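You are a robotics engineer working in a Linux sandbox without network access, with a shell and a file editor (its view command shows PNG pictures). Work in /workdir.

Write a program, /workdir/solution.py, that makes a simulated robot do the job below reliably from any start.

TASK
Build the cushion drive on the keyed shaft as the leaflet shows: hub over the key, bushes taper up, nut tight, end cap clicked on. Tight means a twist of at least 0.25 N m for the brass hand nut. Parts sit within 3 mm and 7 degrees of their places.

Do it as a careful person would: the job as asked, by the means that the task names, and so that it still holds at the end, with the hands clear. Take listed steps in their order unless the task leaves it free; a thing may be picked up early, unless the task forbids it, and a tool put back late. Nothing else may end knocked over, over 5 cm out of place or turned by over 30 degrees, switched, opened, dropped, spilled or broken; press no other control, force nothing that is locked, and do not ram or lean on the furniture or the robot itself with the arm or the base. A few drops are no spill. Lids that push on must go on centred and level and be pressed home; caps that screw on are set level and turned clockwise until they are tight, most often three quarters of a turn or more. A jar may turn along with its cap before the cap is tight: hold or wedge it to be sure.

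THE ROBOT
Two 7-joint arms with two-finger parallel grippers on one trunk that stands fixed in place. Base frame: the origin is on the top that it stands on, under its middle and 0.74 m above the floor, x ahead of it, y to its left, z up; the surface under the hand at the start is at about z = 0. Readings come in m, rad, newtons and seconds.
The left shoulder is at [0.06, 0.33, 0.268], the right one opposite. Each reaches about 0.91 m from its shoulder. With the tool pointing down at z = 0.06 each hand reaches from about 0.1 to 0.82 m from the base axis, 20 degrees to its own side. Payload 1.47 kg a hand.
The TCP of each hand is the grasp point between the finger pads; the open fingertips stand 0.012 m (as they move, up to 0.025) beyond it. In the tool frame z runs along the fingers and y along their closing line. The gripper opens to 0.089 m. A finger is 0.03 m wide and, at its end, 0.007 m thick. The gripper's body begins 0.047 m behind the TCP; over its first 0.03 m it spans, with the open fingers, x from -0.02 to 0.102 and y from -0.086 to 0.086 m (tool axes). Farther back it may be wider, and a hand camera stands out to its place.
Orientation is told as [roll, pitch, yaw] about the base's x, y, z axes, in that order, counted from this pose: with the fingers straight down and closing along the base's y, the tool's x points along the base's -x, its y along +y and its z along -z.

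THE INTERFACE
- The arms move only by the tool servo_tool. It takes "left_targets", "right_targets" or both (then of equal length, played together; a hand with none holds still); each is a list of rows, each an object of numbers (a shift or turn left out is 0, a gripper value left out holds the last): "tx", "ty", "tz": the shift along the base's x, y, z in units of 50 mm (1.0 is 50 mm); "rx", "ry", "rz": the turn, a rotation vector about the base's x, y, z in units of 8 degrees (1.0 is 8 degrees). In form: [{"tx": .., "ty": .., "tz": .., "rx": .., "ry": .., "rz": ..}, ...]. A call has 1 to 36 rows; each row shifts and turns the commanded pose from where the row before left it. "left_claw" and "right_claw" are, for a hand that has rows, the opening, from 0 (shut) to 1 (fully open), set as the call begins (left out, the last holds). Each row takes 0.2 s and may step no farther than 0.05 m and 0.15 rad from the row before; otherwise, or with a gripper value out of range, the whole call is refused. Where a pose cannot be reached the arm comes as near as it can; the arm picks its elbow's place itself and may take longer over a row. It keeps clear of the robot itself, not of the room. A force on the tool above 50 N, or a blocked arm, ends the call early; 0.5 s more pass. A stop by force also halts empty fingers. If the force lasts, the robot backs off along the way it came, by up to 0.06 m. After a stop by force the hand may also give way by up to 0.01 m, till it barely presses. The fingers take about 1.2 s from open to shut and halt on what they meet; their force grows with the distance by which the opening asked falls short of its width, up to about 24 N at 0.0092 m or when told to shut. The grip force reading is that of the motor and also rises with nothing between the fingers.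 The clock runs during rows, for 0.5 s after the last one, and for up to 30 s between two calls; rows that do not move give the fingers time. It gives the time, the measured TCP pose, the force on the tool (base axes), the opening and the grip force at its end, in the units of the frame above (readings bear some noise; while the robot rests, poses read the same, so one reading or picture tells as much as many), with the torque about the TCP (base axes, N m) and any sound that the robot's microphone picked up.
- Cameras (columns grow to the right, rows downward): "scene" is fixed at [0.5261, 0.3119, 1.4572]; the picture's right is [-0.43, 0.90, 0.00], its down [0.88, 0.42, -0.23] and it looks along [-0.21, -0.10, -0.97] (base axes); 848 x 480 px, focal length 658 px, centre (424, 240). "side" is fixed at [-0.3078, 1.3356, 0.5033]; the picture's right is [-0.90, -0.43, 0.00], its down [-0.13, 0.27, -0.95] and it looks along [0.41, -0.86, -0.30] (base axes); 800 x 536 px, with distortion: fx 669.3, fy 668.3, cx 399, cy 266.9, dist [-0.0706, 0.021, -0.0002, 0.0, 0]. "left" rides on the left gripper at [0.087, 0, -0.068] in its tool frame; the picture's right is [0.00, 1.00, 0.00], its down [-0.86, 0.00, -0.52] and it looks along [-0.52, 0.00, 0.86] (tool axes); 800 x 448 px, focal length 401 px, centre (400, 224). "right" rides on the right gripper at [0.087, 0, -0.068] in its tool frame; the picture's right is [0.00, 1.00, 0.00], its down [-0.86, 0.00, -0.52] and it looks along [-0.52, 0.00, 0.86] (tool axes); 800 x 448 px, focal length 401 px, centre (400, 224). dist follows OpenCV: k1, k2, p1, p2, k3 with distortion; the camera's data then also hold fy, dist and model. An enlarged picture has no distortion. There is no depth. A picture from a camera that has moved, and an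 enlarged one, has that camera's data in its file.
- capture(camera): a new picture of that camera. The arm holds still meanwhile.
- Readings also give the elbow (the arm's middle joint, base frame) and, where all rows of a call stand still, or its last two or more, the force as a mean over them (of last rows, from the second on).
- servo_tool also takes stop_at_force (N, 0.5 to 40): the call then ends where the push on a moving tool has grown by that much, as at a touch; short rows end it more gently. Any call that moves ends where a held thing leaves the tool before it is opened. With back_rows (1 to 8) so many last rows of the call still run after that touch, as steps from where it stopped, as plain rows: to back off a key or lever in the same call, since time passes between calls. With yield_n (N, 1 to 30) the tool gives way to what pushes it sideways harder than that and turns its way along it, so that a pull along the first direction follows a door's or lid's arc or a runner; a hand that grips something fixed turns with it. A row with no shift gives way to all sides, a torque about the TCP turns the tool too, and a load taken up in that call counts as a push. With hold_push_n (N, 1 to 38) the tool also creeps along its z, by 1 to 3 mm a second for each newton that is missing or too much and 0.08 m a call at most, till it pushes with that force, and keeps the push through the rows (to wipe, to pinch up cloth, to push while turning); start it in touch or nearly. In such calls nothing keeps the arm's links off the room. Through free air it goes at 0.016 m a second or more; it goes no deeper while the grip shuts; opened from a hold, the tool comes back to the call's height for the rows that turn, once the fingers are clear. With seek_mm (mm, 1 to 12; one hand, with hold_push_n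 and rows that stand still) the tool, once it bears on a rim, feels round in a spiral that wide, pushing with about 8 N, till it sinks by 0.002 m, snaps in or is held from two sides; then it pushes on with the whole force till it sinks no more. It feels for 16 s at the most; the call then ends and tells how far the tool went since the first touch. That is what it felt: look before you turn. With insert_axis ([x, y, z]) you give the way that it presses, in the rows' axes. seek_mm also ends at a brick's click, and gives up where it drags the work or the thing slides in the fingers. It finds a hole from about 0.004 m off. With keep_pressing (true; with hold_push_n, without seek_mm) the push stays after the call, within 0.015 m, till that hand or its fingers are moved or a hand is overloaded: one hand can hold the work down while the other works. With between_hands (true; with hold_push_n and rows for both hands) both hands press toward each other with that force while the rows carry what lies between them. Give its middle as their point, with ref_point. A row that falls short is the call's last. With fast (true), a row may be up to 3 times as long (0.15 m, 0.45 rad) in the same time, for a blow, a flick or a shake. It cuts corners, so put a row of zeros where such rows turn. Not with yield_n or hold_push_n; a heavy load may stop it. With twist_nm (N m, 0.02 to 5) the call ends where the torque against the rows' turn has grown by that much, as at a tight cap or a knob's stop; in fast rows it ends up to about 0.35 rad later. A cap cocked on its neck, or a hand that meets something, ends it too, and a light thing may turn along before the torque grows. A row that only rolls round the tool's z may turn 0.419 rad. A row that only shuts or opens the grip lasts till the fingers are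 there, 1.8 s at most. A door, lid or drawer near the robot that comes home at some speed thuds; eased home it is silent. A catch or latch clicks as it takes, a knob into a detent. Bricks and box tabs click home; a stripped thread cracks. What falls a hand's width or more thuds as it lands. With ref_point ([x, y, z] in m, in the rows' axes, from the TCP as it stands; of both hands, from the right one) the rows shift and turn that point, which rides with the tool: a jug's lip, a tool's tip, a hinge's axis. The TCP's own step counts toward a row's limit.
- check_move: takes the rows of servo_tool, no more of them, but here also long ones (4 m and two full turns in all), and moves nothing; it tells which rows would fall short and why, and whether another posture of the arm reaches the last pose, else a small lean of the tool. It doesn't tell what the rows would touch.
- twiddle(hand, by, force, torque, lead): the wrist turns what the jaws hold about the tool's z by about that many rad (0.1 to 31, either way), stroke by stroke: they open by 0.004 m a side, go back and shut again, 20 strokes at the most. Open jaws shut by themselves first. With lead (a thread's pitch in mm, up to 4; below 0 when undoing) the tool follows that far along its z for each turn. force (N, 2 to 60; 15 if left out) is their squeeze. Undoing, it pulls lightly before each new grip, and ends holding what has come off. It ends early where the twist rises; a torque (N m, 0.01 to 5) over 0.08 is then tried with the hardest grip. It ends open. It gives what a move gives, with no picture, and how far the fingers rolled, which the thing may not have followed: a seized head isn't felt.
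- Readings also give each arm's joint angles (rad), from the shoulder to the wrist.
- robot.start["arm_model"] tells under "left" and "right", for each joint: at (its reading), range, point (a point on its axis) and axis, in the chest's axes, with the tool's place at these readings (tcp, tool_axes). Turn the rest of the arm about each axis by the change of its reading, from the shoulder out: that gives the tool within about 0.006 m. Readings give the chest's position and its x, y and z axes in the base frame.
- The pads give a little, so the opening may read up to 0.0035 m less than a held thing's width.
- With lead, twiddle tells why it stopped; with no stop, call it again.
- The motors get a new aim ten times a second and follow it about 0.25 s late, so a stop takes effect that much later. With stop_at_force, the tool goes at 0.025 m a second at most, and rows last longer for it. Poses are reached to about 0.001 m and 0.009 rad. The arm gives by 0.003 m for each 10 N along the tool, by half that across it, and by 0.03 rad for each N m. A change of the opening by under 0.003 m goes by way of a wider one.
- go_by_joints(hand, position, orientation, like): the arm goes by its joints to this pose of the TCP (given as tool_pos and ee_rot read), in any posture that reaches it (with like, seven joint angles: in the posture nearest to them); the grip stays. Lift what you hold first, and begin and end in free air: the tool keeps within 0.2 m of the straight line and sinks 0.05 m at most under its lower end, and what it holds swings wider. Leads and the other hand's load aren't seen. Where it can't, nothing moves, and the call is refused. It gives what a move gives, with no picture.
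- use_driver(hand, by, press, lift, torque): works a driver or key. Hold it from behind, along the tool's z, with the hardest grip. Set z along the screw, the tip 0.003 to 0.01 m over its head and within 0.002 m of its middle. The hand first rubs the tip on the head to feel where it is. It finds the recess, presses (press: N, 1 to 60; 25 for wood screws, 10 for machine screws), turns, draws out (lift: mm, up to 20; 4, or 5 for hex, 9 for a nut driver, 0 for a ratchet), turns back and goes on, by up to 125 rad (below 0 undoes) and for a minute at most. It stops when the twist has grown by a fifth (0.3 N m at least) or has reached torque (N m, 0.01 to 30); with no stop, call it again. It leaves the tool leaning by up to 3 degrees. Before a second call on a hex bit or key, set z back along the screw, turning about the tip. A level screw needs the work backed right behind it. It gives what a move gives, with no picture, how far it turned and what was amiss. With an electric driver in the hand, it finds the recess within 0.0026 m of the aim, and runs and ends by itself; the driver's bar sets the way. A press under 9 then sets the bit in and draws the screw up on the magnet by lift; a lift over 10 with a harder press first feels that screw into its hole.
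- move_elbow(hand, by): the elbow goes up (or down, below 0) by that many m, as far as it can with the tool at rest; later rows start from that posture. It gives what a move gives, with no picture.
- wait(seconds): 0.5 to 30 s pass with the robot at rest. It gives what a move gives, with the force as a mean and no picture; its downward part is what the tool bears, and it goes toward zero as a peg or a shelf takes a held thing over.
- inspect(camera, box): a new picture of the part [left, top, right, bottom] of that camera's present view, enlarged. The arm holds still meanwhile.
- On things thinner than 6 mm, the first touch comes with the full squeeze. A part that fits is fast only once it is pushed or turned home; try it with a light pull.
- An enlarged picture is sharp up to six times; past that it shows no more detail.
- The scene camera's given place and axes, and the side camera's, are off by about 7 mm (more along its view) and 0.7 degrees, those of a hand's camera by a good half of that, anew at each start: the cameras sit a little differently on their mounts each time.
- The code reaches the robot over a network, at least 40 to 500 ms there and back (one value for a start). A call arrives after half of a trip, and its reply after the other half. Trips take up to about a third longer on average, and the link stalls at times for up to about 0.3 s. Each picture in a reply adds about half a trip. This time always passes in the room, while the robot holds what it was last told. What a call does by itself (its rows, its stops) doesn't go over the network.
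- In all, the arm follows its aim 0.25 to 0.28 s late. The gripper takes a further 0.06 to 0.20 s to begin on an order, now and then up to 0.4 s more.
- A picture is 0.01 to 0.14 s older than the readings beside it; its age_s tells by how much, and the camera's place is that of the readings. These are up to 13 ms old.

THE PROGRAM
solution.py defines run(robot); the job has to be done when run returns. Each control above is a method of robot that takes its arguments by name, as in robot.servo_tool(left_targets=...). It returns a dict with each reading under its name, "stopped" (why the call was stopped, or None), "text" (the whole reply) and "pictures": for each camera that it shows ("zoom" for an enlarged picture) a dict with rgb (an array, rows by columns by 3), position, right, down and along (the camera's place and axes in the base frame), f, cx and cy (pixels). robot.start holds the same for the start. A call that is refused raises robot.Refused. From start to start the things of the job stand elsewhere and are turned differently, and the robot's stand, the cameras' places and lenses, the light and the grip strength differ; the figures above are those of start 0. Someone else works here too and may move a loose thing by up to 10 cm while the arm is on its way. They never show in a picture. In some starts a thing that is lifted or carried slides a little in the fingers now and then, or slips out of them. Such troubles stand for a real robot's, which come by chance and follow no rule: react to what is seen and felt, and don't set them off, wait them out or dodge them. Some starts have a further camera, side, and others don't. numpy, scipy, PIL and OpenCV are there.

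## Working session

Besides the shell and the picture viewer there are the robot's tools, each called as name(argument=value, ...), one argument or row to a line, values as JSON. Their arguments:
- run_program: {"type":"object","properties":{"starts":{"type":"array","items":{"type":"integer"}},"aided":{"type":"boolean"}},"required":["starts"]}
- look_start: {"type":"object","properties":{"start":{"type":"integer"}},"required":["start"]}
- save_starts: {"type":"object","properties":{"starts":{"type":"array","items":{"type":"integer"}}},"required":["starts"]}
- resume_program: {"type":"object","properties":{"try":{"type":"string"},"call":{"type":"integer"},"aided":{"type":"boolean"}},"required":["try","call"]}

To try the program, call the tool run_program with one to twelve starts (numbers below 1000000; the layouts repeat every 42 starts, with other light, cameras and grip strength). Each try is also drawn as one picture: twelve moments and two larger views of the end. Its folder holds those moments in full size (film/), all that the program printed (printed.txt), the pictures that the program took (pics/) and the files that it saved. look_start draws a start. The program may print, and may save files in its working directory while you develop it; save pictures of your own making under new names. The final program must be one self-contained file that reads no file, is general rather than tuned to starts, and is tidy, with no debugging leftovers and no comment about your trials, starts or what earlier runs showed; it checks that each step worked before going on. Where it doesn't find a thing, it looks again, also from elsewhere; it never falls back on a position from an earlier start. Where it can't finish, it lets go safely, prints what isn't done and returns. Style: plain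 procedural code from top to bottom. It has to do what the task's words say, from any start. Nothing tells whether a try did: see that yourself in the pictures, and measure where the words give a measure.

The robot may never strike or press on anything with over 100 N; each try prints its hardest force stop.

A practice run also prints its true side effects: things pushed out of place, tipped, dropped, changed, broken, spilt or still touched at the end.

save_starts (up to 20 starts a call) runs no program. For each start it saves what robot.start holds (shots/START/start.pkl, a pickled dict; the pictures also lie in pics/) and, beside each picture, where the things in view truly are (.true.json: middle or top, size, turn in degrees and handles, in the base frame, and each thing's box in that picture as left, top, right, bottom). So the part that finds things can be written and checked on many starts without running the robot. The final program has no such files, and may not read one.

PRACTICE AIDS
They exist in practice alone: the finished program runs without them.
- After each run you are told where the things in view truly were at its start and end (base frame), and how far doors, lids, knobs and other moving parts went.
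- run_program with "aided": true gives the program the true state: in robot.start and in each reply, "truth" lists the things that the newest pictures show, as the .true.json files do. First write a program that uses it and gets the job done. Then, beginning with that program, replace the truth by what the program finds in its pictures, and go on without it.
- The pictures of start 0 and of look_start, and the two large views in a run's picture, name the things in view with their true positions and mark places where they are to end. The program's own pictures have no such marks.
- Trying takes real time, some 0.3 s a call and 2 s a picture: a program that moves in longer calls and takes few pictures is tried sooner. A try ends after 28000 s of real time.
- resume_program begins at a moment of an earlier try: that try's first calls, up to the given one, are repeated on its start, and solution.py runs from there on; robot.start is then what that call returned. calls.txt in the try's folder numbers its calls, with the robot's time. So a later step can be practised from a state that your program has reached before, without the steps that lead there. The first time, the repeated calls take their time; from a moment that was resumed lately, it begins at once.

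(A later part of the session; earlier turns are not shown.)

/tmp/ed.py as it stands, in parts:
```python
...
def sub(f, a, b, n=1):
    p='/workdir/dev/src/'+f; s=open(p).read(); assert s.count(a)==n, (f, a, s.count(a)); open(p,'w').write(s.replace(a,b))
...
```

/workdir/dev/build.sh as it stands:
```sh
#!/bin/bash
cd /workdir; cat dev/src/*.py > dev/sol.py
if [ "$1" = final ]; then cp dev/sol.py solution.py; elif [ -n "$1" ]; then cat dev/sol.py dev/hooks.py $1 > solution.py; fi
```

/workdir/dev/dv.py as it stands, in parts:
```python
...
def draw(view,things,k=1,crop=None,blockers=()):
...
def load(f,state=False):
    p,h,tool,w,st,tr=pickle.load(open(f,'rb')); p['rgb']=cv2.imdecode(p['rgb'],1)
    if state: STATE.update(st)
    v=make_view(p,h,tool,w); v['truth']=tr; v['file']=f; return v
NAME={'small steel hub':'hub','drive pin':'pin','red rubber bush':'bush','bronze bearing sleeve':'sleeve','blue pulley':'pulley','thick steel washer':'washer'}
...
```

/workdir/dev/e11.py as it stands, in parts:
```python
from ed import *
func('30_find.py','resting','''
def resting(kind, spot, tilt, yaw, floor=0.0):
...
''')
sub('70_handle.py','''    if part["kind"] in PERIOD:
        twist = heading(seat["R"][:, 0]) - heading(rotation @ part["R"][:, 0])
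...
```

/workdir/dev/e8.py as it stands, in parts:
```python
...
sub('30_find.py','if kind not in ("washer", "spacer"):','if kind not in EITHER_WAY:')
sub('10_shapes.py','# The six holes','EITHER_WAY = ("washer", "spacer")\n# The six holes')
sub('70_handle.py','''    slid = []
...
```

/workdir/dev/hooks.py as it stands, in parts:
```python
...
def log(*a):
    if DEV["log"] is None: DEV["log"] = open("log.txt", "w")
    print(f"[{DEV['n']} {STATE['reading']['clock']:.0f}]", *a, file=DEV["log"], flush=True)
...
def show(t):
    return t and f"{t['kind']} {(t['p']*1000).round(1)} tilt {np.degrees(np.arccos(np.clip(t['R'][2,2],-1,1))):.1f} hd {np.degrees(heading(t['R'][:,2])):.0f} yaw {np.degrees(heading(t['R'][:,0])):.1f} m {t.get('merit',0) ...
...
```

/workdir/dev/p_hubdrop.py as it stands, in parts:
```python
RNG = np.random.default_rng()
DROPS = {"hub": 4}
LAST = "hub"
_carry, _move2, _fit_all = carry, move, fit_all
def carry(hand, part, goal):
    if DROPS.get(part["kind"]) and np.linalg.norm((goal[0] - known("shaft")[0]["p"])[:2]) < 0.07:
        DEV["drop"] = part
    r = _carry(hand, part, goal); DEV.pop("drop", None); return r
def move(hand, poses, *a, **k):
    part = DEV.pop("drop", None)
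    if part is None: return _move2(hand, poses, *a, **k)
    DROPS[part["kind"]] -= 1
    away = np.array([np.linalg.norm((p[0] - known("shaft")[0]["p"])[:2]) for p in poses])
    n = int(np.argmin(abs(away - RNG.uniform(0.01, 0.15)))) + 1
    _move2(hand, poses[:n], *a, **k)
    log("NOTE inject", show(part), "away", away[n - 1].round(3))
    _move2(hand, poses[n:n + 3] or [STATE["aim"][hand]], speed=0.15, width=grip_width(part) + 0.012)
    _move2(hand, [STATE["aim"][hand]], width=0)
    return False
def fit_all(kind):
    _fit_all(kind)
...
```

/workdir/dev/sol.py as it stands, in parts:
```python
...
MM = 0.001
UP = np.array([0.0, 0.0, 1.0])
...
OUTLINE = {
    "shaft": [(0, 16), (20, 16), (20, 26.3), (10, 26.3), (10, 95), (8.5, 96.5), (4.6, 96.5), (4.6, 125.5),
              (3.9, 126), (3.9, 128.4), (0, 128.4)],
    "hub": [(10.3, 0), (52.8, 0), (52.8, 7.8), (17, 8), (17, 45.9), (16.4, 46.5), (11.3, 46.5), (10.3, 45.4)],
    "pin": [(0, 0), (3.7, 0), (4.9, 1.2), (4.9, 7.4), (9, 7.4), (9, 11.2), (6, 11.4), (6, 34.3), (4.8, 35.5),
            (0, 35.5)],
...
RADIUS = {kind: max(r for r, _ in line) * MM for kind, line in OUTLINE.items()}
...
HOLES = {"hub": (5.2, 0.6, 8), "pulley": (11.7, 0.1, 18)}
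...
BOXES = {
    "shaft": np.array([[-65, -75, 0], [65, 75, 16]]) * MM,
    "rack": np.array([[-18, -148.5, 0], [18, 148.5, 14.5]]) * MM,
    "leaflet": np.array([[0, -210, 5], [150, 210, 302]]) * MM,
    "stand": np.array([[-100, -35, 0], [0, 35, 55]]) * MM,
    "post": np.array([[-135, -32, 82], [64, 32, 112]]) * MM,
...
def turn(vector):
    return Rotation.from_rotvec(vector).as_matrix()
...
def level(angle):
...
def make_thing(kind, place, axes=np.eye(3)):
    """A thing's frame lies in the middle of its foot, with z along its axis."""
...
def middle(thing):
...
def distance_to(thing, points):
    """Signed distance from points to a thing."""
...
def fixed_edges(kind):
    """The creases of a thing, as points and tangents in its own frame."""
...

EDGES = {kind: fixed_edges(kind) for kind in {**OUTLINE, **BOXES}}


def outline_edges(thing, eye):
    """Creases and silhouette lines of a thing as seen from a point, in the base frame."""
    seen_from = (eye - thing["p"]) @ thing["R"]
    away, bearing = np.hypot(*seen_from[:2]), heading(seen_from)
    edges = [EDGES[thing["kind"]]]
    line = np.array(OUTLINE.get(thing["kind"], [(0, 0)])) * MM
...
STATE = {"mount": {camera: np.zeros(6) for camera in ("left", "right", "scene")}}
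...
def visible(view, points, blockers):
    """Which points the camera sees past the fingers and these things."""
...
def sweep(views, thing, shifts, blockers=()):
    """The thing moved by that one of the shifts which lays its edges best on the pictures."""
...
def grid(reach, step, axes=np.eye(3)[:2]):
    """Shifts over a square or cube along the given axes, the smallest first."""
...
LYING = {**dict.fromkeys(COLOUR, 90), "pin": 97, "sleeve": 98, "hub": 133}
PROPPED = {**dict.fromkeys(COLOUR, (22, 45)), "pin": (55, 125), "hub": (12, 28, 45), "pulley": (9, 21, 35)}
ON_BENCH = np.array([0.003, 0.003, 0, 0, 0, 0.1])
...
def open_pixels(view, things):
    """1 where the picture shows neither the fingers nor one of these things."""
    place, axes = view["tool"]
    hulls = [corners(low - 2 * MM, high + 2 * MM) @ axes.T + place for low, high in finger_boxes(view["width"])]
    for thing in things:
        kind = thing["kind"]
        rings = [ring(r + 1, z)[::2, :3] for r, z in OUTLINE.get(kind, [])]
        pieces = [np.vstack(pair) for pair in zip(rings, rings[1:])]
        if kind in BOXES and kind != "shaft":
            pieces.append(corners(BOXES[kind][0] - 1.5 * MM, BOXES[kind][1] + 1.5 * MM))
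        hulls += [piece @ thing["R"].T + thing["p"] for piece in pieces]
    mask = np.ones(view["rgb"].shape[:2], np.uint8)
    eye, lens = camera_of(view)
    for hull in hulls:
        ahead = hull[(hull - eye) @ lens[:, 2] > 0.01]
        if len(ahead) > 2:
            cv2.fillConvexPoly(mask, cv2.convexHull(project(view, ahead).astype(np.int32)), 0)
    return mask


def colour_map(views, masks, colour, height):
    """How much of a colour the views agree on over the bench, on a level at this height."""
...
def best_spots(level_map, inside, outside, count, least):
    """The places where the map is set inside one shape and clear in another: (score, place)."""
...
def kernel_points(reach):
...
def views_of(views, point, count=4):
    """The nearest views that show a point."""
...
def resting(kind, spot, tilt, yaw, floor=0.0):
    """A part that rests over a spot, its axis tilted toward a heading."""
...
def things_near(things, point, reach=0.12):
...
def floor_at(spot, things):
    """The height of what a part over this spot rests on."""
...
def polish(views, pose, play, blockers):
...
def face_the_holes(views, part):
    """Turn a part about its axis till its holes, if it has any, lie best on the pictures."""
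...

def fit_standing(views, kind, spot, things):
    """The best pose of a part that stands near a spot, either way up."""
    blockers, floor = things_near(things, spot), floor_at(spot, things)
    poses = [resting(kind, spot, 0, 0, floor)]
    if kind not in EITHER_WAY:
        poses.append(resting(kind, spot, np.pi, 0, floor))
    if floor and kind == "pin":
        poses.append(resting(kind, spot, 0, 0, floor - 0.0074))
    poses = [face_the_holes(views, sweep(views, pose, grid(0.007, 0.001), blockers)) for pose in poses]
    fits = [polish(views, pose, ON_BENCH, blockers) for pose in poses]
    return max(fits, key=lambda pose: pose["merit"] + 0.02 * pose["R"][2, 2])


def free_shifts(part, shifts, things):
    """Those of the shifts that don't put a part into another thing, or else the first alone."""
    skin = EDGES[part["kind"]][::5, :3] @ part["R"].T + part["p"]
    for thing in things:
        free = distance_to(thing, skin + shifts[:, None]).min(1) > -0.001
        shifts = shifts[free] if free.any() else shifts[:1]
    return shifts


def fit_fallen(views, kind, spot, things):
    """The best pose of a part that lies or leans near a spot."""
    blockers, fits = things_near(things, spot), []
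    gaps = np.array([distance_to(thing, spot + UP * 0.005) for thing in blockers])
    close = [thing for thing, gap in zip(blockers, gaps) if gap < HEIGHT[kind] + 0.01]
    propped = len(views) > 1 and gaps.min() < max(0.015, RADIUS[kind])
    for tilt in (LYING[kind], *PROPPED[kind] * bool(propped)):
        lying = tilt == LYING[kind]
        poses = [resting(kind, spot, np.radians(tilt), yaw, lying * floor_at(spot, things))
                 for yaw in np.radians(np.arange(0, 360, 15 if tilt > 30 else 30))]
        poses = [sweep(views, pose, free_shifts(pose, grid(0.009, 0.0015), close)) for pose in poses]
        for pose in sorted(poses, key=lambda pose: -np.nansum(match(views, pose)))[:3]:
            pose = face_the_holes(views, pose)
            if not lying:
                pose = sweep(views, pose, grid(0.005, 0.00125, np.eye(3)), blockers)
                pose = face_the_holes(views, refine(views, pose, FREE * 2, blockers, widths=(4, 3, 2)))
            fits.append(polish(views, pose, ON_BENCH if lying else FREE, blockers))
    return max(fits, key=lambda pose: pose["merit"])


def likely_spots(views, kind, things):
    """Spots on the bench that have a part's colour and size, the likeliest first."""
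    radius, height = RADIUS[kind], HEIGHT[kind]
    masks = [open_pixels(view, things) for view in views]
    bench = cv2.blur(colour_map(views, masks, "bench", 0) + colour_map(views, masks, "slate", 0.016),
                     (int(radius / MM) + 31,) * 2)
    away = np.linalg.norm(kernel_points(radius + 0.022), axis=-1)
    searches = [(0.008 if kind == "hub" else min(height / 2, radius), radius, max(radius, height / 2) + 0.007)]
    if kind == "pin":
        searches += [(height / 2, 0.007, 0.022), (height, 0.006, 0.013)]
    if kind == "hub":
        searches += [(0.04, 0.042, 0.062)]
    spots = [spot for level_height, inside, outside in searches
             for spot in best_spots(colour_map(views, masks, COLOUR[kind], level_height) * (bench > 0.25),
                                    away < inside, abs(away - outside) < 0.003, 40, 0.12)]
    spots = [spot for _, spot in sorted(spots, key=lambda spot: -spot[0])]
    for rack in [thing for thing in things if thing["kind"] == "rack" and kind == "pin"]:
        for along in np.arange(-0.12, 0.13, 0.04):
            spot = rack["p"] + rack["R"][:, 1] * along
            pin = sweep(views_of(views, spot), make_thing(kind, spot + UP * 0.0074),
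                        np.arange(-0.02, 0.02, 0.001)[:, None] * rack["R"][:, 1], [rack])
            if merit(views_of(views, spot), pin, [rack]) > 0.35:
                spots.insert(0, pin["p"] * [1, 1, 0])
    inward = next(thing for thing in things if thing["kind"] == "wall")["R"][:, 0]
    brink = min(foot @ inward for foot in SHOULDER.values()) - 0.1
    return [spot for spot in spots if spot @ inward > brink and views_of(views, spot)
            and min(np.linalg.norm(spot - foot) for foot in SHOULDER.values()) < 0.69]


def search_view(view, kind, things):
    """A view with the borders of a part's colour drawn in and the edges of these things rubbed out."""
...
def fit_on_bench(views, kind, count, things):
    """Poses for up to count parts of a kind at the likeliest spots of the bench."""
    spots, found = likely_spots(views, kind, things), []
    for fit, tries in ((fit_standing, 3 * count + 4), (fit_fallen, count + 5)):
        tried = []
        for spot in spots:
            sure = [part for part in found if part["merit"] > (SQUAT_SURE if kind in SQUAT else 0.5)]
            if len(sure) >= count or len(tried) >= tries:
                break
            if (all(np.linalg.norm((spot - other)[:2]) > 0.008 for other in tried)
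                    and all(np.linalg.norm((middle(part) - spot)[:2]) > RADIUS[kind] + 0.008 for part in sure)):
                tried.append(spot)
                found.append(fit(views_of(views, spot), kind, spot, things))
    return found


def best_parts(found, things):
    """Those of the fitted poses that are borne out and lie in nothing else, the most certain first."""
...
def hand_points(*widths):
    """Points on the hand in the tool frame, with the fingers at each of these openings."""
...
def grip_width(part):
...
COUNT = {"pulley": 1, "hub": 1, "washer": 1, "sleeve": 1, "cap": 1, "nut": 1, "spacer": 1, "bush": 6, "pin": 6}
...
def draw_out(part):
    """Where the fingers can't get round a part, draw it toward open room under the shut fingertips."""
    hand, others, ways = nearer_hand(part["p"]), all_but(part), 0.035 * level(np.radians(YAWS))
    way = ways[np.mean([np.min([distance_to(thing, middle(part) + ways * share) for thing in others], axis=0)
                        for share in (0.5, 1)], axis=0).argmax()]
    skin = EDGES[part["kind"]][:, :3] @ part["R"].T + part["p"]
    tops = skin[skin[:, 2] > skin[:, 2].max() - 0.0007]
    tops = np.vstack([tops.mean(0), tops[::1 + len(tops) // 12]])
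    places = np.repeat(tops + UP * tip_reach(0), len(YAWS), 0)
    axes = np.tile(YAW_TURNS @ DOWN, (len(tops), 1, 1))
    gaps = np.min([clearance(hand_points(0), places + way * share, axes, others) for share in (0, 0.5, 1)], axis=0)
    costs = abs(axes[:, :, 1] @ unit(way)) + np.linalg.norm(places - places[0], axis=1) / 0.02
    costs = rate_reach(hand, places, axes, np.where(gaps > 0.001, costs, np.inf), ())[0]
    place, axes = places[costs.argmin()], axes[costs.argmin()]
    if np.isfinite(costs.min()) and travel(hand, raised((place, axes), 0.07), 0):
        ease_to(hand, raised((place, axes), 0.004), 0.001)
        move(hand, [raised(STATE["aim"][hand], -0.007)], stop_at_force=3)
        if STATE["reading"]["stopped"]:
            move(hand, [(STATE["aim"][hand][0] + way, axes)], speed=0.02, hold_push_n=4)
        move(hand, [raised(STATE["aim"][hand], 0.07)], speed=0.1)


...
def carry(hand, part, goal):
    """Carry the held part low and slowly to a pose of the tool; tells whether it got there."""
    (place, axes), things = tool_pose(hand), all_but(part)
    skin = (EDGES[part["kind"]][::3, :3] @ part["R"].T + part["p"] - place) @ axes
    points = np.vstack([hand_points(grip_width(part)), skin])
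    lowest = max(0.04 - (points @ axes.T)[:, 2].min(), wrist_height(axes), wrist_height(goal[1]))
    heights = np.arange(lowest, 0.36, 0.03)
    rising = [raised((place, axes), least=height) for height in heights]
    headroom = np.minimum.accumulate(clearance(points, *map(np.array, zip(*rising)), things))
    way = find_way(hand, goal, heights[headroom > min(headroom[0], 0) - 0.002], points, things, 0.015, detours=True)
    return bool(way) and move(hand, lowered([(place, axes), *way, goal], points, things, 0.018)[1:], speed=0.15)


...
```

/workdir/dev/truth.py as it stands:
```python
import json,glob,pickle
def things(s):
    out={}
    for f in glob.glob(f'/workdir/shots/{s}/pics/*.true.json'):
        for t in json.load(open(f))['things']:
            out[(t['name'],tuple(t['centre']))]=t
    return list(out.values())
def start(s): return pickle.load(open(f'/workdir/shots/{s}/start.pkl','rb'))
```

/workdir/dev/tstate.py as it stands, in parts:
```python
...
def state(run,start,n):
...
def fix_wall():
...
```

```bash
cd /workdir/dev; cat > e12.py <<'EOF'
from ed import *
sub('30_find.py','"hub": (12, 28, 45), "pulley"','"hub": (12, 28, 45, 60), "pulley"')
sub('30_find.py','''        poses = [resting(kind, spot, np.radians(tilt), yaw, lying * floor_at(spot, things))
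                 for yaw in np.radians(np.arange(0, 360, 15 if tilt > 30 else 30))]
''','''        foot = 0 if lying else RADIUS[kind] * np.cos(np.radians(tilt))
        poses = [resting(kind, spot, np.radians(tilt), yaw, floor_at(spot + level(yaw) * foot, things))
                 for yaw in np.radians(np.arange(0, 360, 15 if tilt > 30 else 30))]
''')
sub('30_find.py','''                found.append(fit(views_of(views, spot), kind, spot, things))
''','''                part = fit(views_of(views, spot), kind, spot, things)
                skin = EDGES[kind][::3, :3] @ part["R"].T + part["p"]
                shown = max(visible(view, skin, []).mean() for view in views_of(views, spot))
                found.append({**part, "merit": part["merit"] * min(shown / 0.7, 1)})
''')
EOF
python3 e12.py; ./build.sh; grep -n "PROPPED =" sol.py | awk '{print length($0)}'; sed -n '/^def fit_fallen/,/^def likely/p' sol.py
```

```text
115
def fit_fallen(views, kind, spot, things):
    """The best pose of a part that lies or leans near a spot."""
    blockers, fits = things_near(things, spot), []
    gaps = np.array([distance_to(thing, spot + UP * 0.005) for thing in blockers])
    close = [thing for thing, gap in zip(blockers, gaps) if gap < HEIGHT[kind] + 0.01]
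    propped = len(views) > 1 and gaps.min() < max(0.015, RADIUS[kind])
    for tilt in (LYING[kind], *PROPPED[kind] * bool(propped)):
        lying = tilt == LYING[kind]
        foot = 0 if lying else RADIUS[kind] * np.cos(np.radians(tilt))
        poses = [resting(kind, spot, np.radians(tilt), yaw, floor_at(spot + level(yaw) * foot, things))
                 for yaw in np.radians(np.arange(0, 360, 15 if tilt > 30 else 30))]
        poses = [sweep(views, pose, free_shifts(pose, grid(0.009, 0.0015), close)) for pose in poses]
        for pose in sorted(poses, key=lambda pose: -np.nansum(match(views, pose)))[:3]:
            pose = face_the_holes(views, pose)
            if not lying:
                pose = sweep(views, pose, grid(0.005, 0.00125, np.eye(3)), blockers)
                pose = face_the_holes(views, refine(views, pose, FREE * 2, blockers, widths=(4, 3, 2)))
            fits.append(polish(views, pose, ON_BENCH if lying else FREE, blockers))
    return max(fits, key=lambda pose: pose["merit"])


def likely_spots(views, kind, things):
```

```bash
cd /workdir/dev; cat > e13.py <<'EOF'
from ed import *
sub('30_find.py','''        foot = 0 if lying else RADIUS[kind] * np.cos(np.radians(tilt))
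        poses = [resting(kind, spot, np.radians(tilt), yaw, floor_at(spot + level(yaw) * foot, things))
                 for yaw in np.radians(np.arange(0, 360, 15 if tilt > 30 else 30))]
''','''        yaws = np.radians(np.arange(0, 360, 15 if tilt > 30 else 30))
        feet = spot + level(yaws) * (0 if lying else RADIUS[kind] * np.cos(np.radians(tilt)))
        poses = [resting(kind, spot, np.radians(tilt), yaw, (lying or kind in HOLES) * floor_at(foot, things))
                 for yaw, foot in zip(yaws, feet)]
''')
sub('10_shapes.py','''EDGES = {kind: fixed_edges(kind) for kind in {**OUTLINE, **BOXES}}

''','''EDGES = {kind: fixed_edges(kind) for kind in {**OUTLINE, **BOXES}}


def skin_of(thing, step=1):
    """Points on a thing's creases, in the base frame."""
    return EDGES[thing["kind"]][::step, :3] @ thing["R"].T + thing["p"]

''')
sub('30_find.py','''    skin = EDGES[part["kind"]][::5, :3] @ part["R"].T + part["p"]
    for thing in things:
        free = distance_to(thing, skin + shifts[:, None]).min(1) > -0.001''','''    for thing in things:
        free = distance_to(thing, skin_of(part, 5) + shifts[:, None]).min(1) > -0.001''')
sub('30_find.py','''                skin = EDGES[kind][::3, :3] @ part["R"].T + part["p"]
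                shown = max(visible(view, skin, []).mean() for view in views_of(views, spot))
''','''                shown = max(visible(view, skin_of(part, 3), []).mean() for view in views_of(views, spot))
''')
sub('70_handle.py','''    skin = EDGES[part["kind"]][:, :3] @ part["R"].T + part["p"]
''','''    skin = skin_of(part)
''')
sub('70_handle.py','''    skin = (EDGES[part["kind"]][::3, :3] @ part["R"].T + part["p"] - place) @ axes
    points = np.vstack([hand_points(grip_width(part)), skin])
''','''    points = np.vstack([hand_points(grip_width(part)), (skin_of(part, 3) - place) @ axes])
''')
EOF
python3 e13.py; ./build.sh; python3 lint.py sol.py x
(timeout 500 python3 tfind.py 038 1 > tf_a.txt 2>&1 &) ; timeout 500 python3 tfind.py 038 22 27 5 > tf_b.txt 2>&1; cat tf_a.txt tf_b.txt
```

```text
unused ['distance_table', 'fixed_edges', 'run']
long [] 1952 lines
038 1 89 3/3 3s hub [356.7 107.4 16. ] tilt 0.0 hd -45 yaw -150.5 m 0.54 None err 2.9 | old m 0.54
038 1 114 3/3 3s hub [357. 98. 16.] tilt 0.0 hd -169 yaw -173.7 m 0.59 None err 1.1 | old m 0.59
038 1 139 3/3 124s hub [349.3 95.2 26.2] tilt 6.5 hd 139 yaw 6.2 m 0.39 None err 4.8 | old m 0.57
038 1 165 3/20 156s hub [314.6 83.9 60.3] tilt 56.2 hd 66 yaw -105.1 m 0.37 None err 1.5 | old m 0.29
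038 1 233 3/20 32s hub [315.2 84.5 57.8] tilt 53.2 hd 68 yaw 179.7 m 0.52 None err 0.5 | old m 0.33
038 1 306 3/3 29s hub [318.6 137. 13.1] tilt 14.1 hd 90 yaw -162.3 m 0.58 None err 0.9 | old m 0.58
038 22 89 3/3 82s [] [] err  | old m 0.53
038 22 126 3/3 27s hub [327.9 12.5 19.3] tilt 12.1 hd 90 yaw 177.5 m 0.58 None err 0.4 | old m 0.58
038 22 152 3/3 108s hub [299.3 76.3 43.9] tilt 133.0 hd -3 yaw 139.4 m 0.48 None err 0.6 | old m 0.37
038 22 169 3/3 13s [] [] err  | old m 0.56
038 22 190 3/3 46s hub [299.2 76. 43.9] tilt 133.0 hd -5 yaw 132.8 m 0.51 None err 0.7 | old m 0.55
038 22 210 6/6 80s hub [299.5 76.8 43.9] tilt 133.0 hd -5 yaw 136.7 m 0.52 None err 0.5 | old m 0.48
038 22 239 20/20 90s hub [299.4 75.7 43.9] tilt 133.0 hd -4 yaw 137.6 m 0.53 None err 0.5 | old m 0.53
```

```bash
cd /workdir/dev; cat > e14.py <<'EOF'
from ed import *
sub('30_find.py','''        poses = [resting(kind, spot, np.radians(tilt), yaw, (lying or kind in HOLES) * floor_at(foot, things))
                 for yaw, foot in zip(yaws, feet)]
''','''        poses = [resting(kind, spot, np.radians(tilt), yaw, floor) for yaw, foot in zip(yaws, feet)
                 for floor in {floor_at(foot, things), lying * floor_at(foot, things)}]
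''')
EOF
python3 e14.py; ./build.sh
(timeout 400 python3 tfind.py 038 1 > tf_a.txt 2>&1 &) ; timeout 400 python3 tfind.py 038 22 > tf_b.txt 2>&1; cat tf_a.txt tf_b.txt; grep "find_again" ../runs/038_start22/log.txt | head -8
```

```text
038 1 89 3/3 3s hub [356.7 107.4 16. ] tilt 0.0 hd -45 yaw -150.5 m 0.54 None err 2.9 | old m 0.54
038 1 114 3/3 3s hub [357. 98. 16.] tilt 0.0 hd -169 yaw -173.7 m 0.59 None err 1.1 | old m 0.59
038 1 139 3/3 126s hub [349.3 95.2 26.2] tilt 6.5 hd 139 yaw 6.2 m 0.39 None err 4.8 | old m 0.57
038 1 165 3/20 149s hub [314.6 83.9 60.3] tilt 56.2 hd 66 yaw -105.1 m 0.37 None err 1.5 | old m 0.29
038 1 233 3/20 31s hub [315.2 84.5 57.8] tilt 53.2 hd 68 yaw 179.7 m 0.52 None err 0.5 | old m 0.33
038 1 306 3/3 27s hub [318.6 137. 13.1] tilt 14.1 hd 90 yaw -162.3 m 0.58 None err 0.9 | old m 0.58
038 22 89 3/3 83s [] [] err  | old m 0.53
038 22 126 3/3 25s hub [327.9 12.5 19.3] tilt 12.1 hd 90 yaw 177.5 m 0.58 None err 0.4 | old m 0.58
038 22 152 3/3 92s hub [299.3 76.3 43.9] tilt 133.0 hd -3 yaw 139.4 m 0.48 None err 0.6 | old m 0.37
038 22 169 3/3 12s [] [] err  | old m 0.56
038 22 190 3/3 42s hub [299.2 76. 43.9] tilt 133.0 hd -5 yaw 132.8 m 0.51 None err 0.7 | old m 0.55
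038 22 210 6/6 75s hub [299.5 76.8 43.9] tilt 133.0 hd -5 yaw 136.7 m 0.52 None err 0.5 | old m 0.48
[95 166] <find_again 7.8s> ['hub [332.7 214.2   4.5] tilt 6.9 hd -47 yaw 25.8 m 0.53']
[95 166] <find_again 7.8s> ['NOTE | true off [-0.6  1.8 -4.6] tilt 0 yaw -66.0']
[132 233] <find_again 17.3s> ['hub [328.   12.4  19.2] tilt 11.9 hd 92 yaw 177.5 m 0.58']
[132 233] <find_again 17.3s> ['NOTE | true off [ 0.2 -0.2  0. ] tilt 12 yaw -93.0']
[158 285] <find_again 46.2s> ['hub [  22.6 -176.6   61. ] tilt 139.5 hd 30 yaw -146.1 m 0.37']
[158 285] <find_again 46.2s> ['NOTE | true off [280.2 244.2 -15.3] tilt 133 yaw 4.0']
[175 342] <find_again 2.7s> ['hub [297.8  76.5  43.9] tilt 133.0 hd -9 yaw 128.5 m 0.56']
[175 342] <find_again 2.7s> ['NOTE | true off [ 1.4  1.2 -0.1] tilt 133 yaw 4.0']
```

```bash
cd /workdir/dev; cat > thub3.py <<'EOF'
from tstate import *
import sol
def case(r,s,n,k=3):
    ns=[int(l[1:].split()[0]) for l in open(f'/workdir/runs/{r}_start{s}/log.txt') if '] look ' in l]; ns=[m for m in ns if m>=n][:k]
    state(r,s,ns[0]); STATE.update(pickle.load(open(f'/workdir/runs/{r}_start{s}/v{ns[0]:04d}.pkl','rb'))[4]); fix_wall()
    V=[load(f'/workdir/runs/{r}_start{s}/v{m:04d}.pkl') for m in ns]
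    return V
if __name__=='__main__':
  for s,n in ((1,139),(1,165),(22,89),(22,152),(22,169),(12,169),(12,89),(38,139),(38,89),(5,89),(27,89),(30,89)):
    V=case('038',s,n); T=STATE['things']; c=[x for v in V for x in v['truth'] or [] if NAME.get(x['name'])=='hub']
    if not c: continue
    c=c[-1]; V=[search_view(v,'hub',T) for v in V]
    print(s,n,'true',c['centre'],c['tilt'])
    masks=[open_pixels(v,T) for v in V]; away=np.linalg.norm(kernel_points(.075),axis=-1)
    for h,i,o in ((.008,.0528,.06),(.022,.048,.062),(.04,.042,.062)):
        sp=best_spots(colour_map(V,masks,'grey',h),away<i,abs(away-o)<.003,40,.12)
        d=[np.linalg.norm((p-c['centre'])[:2]) for _,p in sp]
        print('   ',h,[(j,round(float(sp[j][0]),2),((sp[j][1]-c['centre'])[:2]*1000).round()) for j in np.nonzero(np.array(d)<.04)[0][:4]],'top',round(float(sp[0][0]),2) if sp else None)
    print('    used',[((p-c['centre'])[:2]*1000).round().tolist() for p in likely_spots(V,'hub',T)[:7]])
EOF
python3 thub3.py | sed 's/np.int64//g; s/array//g'
```

```text
1 139 true [0.349, 0.098, 0.045] 9
    0.008 [((0), 0.66, ([ 1., -0.]))] top 0.66
    0.022 [((0), 0.79, ([-1., -2.]))] top 0.79
    0.04 [((0), 0.81, ([-5., -2.]))] top 0.81
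    used [[-5.0, -2.0], [1.0, -0.0], [-375.0, -186.0], [-75.0, -90.0], [-79.0, -98.0], [-61.0, 10.0], [-33.0, -112.0]]
1 165 true [0.322, 0.102, 0.072] 53
    0.008 [((1), 0.37, ([ 2., -2.])), ((5), 0.2, ([-38.,  -4.]))] top 0.37
    0.022 [((1), 0.44, ([12., -2.]))] top 0.47
    0.04 [((1), 0.51, ([10., -4.]))] top 0.53
    used [[10.0, -4.0], [6.0, -2.0], [-40.0, -6.0], [-40.0, -98.0], [-68.0, -26.0], [-50.0, -102.0], [6.0, -104.0]]
22 89 true [0.334, 0.214, 0.023] 0
    0.008 [((1), 0.4, ([ 8., -8.]))] top 0.47
    0.022 [((1), 0.45, ([  8., -20.]))] top 0.58
    0.04 [] top 0.64
    used [[12.0, -42.0], [-364.0, -130.0], [12.0, -12.0], [-64.0, -306.0], [-70.0, -310.0], [-66.0, -228.0]]
22 152 true [0.316, 0.075, 0.028] 133
    0.008 [((1), 0.41, ([12., 17.]))] top 0.5
    0.022 [((1), 0.5, ([ 0., 13.]))] top 0.6
    0.04 [((1), 0.57, ([-8.,  9.]))] top 0.66
    used [[-8.0, 9.0], [-348.0, 9.0], [12.0, 17.0], [-42.0, -165.0], [-46.0, -153.0], [-44.0, -171.0], [18.0, -167.0]]
22 169 true [0.316, 0.075, 0.028] 133
    0.008 [((1), 0.51, ([-12.,  21.]))] top 0.56
    0.022 [((1), 0.55, ([-30.,  -9.]))] top 0.61
    0.04 [] top 0.63
    used [[-56.0, -23.0], [-32.0, -13.0], [-12.0, -5.0], [-12.0, 21.0]]
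12 169 true [0.347, 0.304, 0.028] 133
    0.008 [((2), 0.29, ([-1., 30.]))] top 0.42
    0.022 [((2), 0.33, ([ 1., 18.]))] top 0.5
    0.04 [((2), 0.37, ([1., 0.]))] top 0.62
    used [[-383.0, -172.0], [1.0, 0.0], [-1.0, 30.0], [-71.0, -190.0], [-85.0, -200.0], [-83.0, -118.0], [-11.0, -198.0]]
12 89 true [0.32, 0.29, 0.039] 18
    0.008 [((0), 0.67, ([-10.,   4.])), ((3), 0.25, ([22., 30.]))] top 0.67
    0.022 [((0), 0.87, ([-8.,  4.]))] top 0.87
    0.04 [((0), 0.87, ([-10.,   2.]))] top 0.87
    used [[-10.0, 2.0], [-10.0, 2.0], [-36.0, -162.0], [-270.0, 442.0], [-268.0, 442.0], [-268.0, 444.0], [-266.0, 442.0]]
38 139 true [0.291, 0.211, 0.028] 133
    0.008 [((2), 0.32, ([-9., 25.]))] top 0.37
    0.022 [((2), 0.36, ([-9., 13.]))] top 0.48
    0.04 [((4), 0.39, ([-3.,  1.]))] top 0.56
    used [[-323.0, -297.0], [-3.0, 1.0], [-9.0, 27.0], [-19.0, -195.0], [-31.0, -129.0], [-31.0, -207.0], [39.0, -205.0]]
38 89 true [0.245, 0.177, 0.031] 9
    0.008 [((0), 0.85, ([-1., -3.]))] top 0.85
    0.022 [((0), 0.89, ([ 1., -9.]))] top 0.89
    0.04 [((0), 0.89, ([ 1., -7.]))] top 0.89
    used [[1.0, -7.0], [-1.0, -3.0], [21.0, 461.0], [105.0, -137.0], [25.0, 513.0], [25.0, 515.0], [25.0, 517.0]]
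5 89 true [0.124, 0.067, 0.023] 0
    0.008 [((0), 0.91, ([ 0., -1.]))] top 0.91
    0.022 [((0), 0.92, ([ 2., -7.]))] top 0.92
    0.04 [((0), 0.9, ([  4., -13.]))] top 0.9
    used [[0.0, -1.0], [4.0, -13.0]]
27 89 true [0.202, 0.08, 0.033] 11
    0.008 [((0), 0.78, ([4., 2.]))] top 0.78
    0.022 [((0), 0.86, ([ 4., -2.]))] top 0.86
    0.04 [((0), 0.83, ([ 4., -0.]))] top 0.83
    used [[4.0, -0.0], [4.0, 2.0], [-236.0, 4.0]]
30 89 true [0.307, 0.176, 0.031] 9
    0.008 [((0), 0.83, ([-1., -4.]))] top 0.83
    0.022 [((0), 0.85, ([-3., -4.]))] top 0.85
    0.04 [((0), 0.83, ([-1., -4.]))] top 0.83
    used [[-1.0, -4.0], [-1.0, -4.0], [-67.0, 462.0], [-29.0, -152.0], [33.0, -160.0], [-49.0, -170.0], [39.0, -154.0]]
```

```bash
cd /workdir/dev; cat > e15.py <<'EOF'
from ed import *
sub('30_find.py','searches += [(0.04, 0.042, 0.062)]','searches += [(0.022, 0.048, 0.062)]')
sub('30_find.py','''    poses = [face_the_holes(views, sweep(views, pose, grid(0.007, 0.001), blockers)) for pose in poses]
''','''    poses = [face_the_holes(views, sweep(views, pose, grid(spot_error(kind), 0.001), blockers)) for pose in poses]
''')
sub('30_find.py','''def fit_standing(''','''def spot_error(kind):
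    """How far from a part the spot of its colour may lie."""
    return max(0.007, 0.4 * RADIUS[kind])


def fit_standing(''')
sub('30_find.py','''free_shifts(pose, grid(0.009, 0.0015), close)''','''free_shifts(pose, grid(spot_error(kind) + 0.002, 0.0015), close)''')
sub('30_find.py','''np.linalg.norm((spot - other)[:2]) > 0.008 for other''','''np.linalg.norm((spot - other)[:2]) > spot_error(kind) + MM for other''')
EOF
python3 e15.py; ./build.sh; python3 lint.py sol.py x
cat > thub4.py <<'EOF'
from thub3 import *
for a in sys.argv[1:]:
    s,n=a.split(':'); V=case('038',s,int(n)); T=STATE['things']; c=[x for v in V for x in v['truth'] or [] if NAME.get(x['name'])=='hub'][-1]
    V=[search_view(v,'hub',T) for v in V]; t=time.process_time()
    P=best_parts(fit_on_bench(V,'hub',1,T),T)
    print(a,c['tilt'],f'{time.process_time()-t:.0f}s',P and (show(P[0]),round(np.linalg.norm(middle(P[0])-c['centre'])*1000,1)),[round(float(p['merit']),2) for p in P[1:]],flush=True)
EOF
(timeout 500 python3 thub4.py 1:139 1:165 22:89 22:152 27:89 > tf_a.txt 2>&1 &) ; timeout 500 python3 thub4.py 22:169 12:169 12:89 38:139 38:89 30:89 5:89 > tf_b.txt 2>&1; sleep 45; cat tf_a.txt tf_b.txt
```

```text
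unused ['distance_table', 'fixed_edges', 'run']
long [] 1957 lines
1:139 9 30s ('hub [348.5  94.1  21.9] tilt 9.5 hd 73 yaw 65.4 m 0.57', np.float64(0.7)) [0.24]
1:165 53 112s ('hub [313.8  84.   58.8] tilt 56.3 hd 64 yaw 78.2 m 0.38', np.float64(0.7)) [0.2]
22:89 0 53s ('hub [327.1 196.3  43.9] tilt 133.0 hd -90 yaw 31.9 m 0.22', np.float64(35.7)) [0.21]
22:152 133 51s ('hub [299.3  76.3  43.9] tilt 133.0 hd -4 yaw 143.3 m 0.49', np.float64(0.4)) [0.22]
27:89 11 26s ('hub [206.2  80.7  10.4] tilt 11.2 hd -180 yaw -161.9 m 0.71', np.float64(0.8)) [0.31]
22:169 133 3s ('hub [285.1  78.6  46.5] tilt 180.0 hd 177 yaw 156.0 m 0.27', np.float64(31.4)) [0.27, 0.26, 0.21]
12:169 133 79s ('hub [339.  318.2  43.9] tilt 133.0 hd -60 yaw 69.1 m 0.50', np.float64(0.7)) [0.23]
12:89 18 119s ('hub [313.4 291.8  17.6] tilt 13.6 hd -18 yaw 39.5 m 0.41', np.float64(1.8)) [0.29, 0.24, 0.23]
38:139 133 8s ('hub [289.6 227.2  43.9] tilt 133.0 hd -86 yaw 88.3 m 0.59', np.float64(0.8)) []
38:89 9 28s ('hub [244.6 173.5   9. ] tilt 8.6 hd 90 yaw 142.7 m 0.65', np.float64(1.0)) [0.26]
30:89 9 23s ('hub [306.9 172.9   9.2] tilt 8.7 hd 90 yaw 118.9 m 0.61', np.float64(1.2)) [0.33]
5:89 0 1s ('hub [124.8  66.8   0. ] tilt 0.0 hd -98 yaw 1.5 m 0.68', np.float64(0.8)) []
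```

```bash
cd /workdir/dev; cat > t.py <<'EOF'
from thub3 import *
rows=[]
for s,n,g in ((22,89,make_thing('hub',[.334,.214,0])),(22,169,make_thing('hub',[.2993,.0763,.0439],turn(UP*np.radians(-4))@turn([0,np.radians(133),0])))):
    V=case('038',s,n); T=STATE['things']
    rows.append(np.hstack([draw(v,[g]+[t for t in T if t['kind'] in COUNT],1,160) for v in V]))
    V=[search_view(v,'hub',T) for v in V]
    print([ (t['kind'],(middle(t)*1000).round()) for t in T if t['kind'] in COUNT and np.linalg.norm(t['p']-g['p'])<.09])
    g=face_the_holes(V,g); print(show(polish(V,g,ON_BENCH,things_near(T,g['p']))))
    for sp in likely_spots(V,'hub',T)[:4]: print(sp,floor_at(sp,T),len(views_of(V,sp)),show(fit_standing(views_of(V,sp),'hub',sp,T)))
cv2.imwrite('t.png',np.vstack(rows))
EOF
python3 t.py
```

```text
[]
hub [333.8 214.1   0. ] tilt 0.0 hd -22 yaw 24.2 m 0.57
[0.342 0.192 0.   ] 0.0 1 hub [324.7 196.   46.5] tilt 180.0 hd 67 yaw 132.8 m 0.34
[0.346 0.202 0.   ] 0.0 2 hub [333.8 214.    0. ] tilt 0.0 hd -29 yaw 24.3 m 0.58
[ 0.27  -0.096  0.   ] 0.016 3 hub [272.3 -76.8  16. ] tilt 0.0 hd 97 yaw 20.7 m 0.08
[ 0.264 -0.096  0.   ] 0.016 3 hub [271.9 -76.1  16. ] tilt 0.0 hd -22 yaw -0.7 m 0.09
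[]
hub [298.3  77.4  43.9] tilt 133.0 hd -5 yaw 127.8 m 0.48
[0.286 0.066 0.   ] 0.0 1 hub [285.1  78.6  46.5] tilt 180.0 hd 177 yaw 156.0 m 0.37
[0.284 0.062 0.   ] 0.0 1 hub [285.5  78.2  46.5] tilt 180.0 hd -126 yaw 156.0 m 0.37
[0.304 0.07  0.   ] 0.0 1 hub [285.1  78.6  46.5] tilt 180.0 hd 177 yaw 156.0 m 0.37
[0.304 0.096 0.   ] 0.0 1 hub [285.1  78.6  46.5] tilt 180.0 hd 177 yaw 156.0 m 0.37
```

View /workdir/dev/t.png

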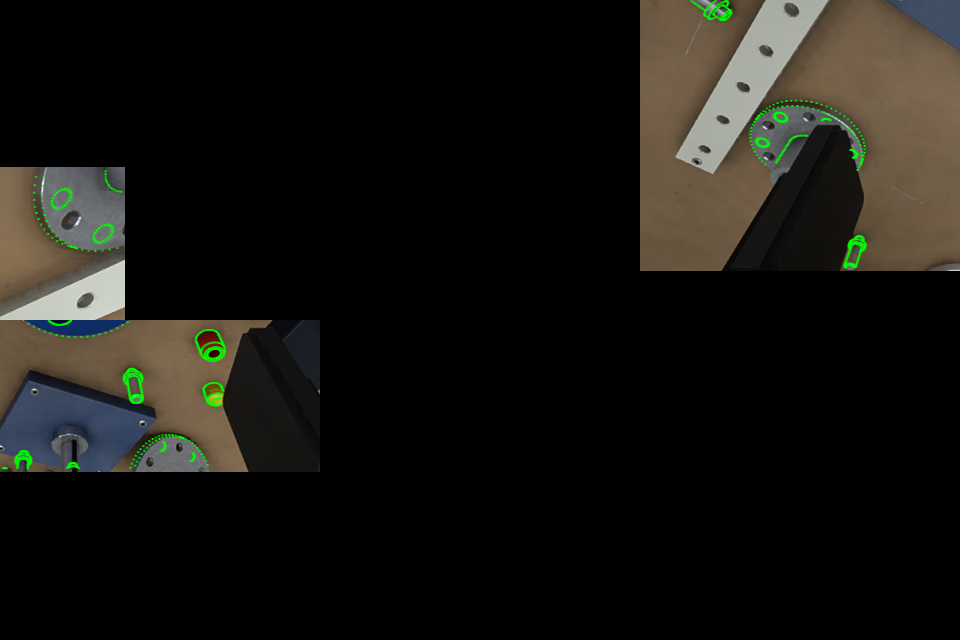

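```bash
cd /workdir/dev; sed -i 's/DROPS = {"hub": 4}/DROPS = {"hub": 2}/; s/RNG.uniform(0.01, 0.15)/RNG.uniform(0.02, 0.08)/' p_hubdrop.py; ./build.sh /workdir/dev/p_hubdrop.py
```

```text
(no output)
```

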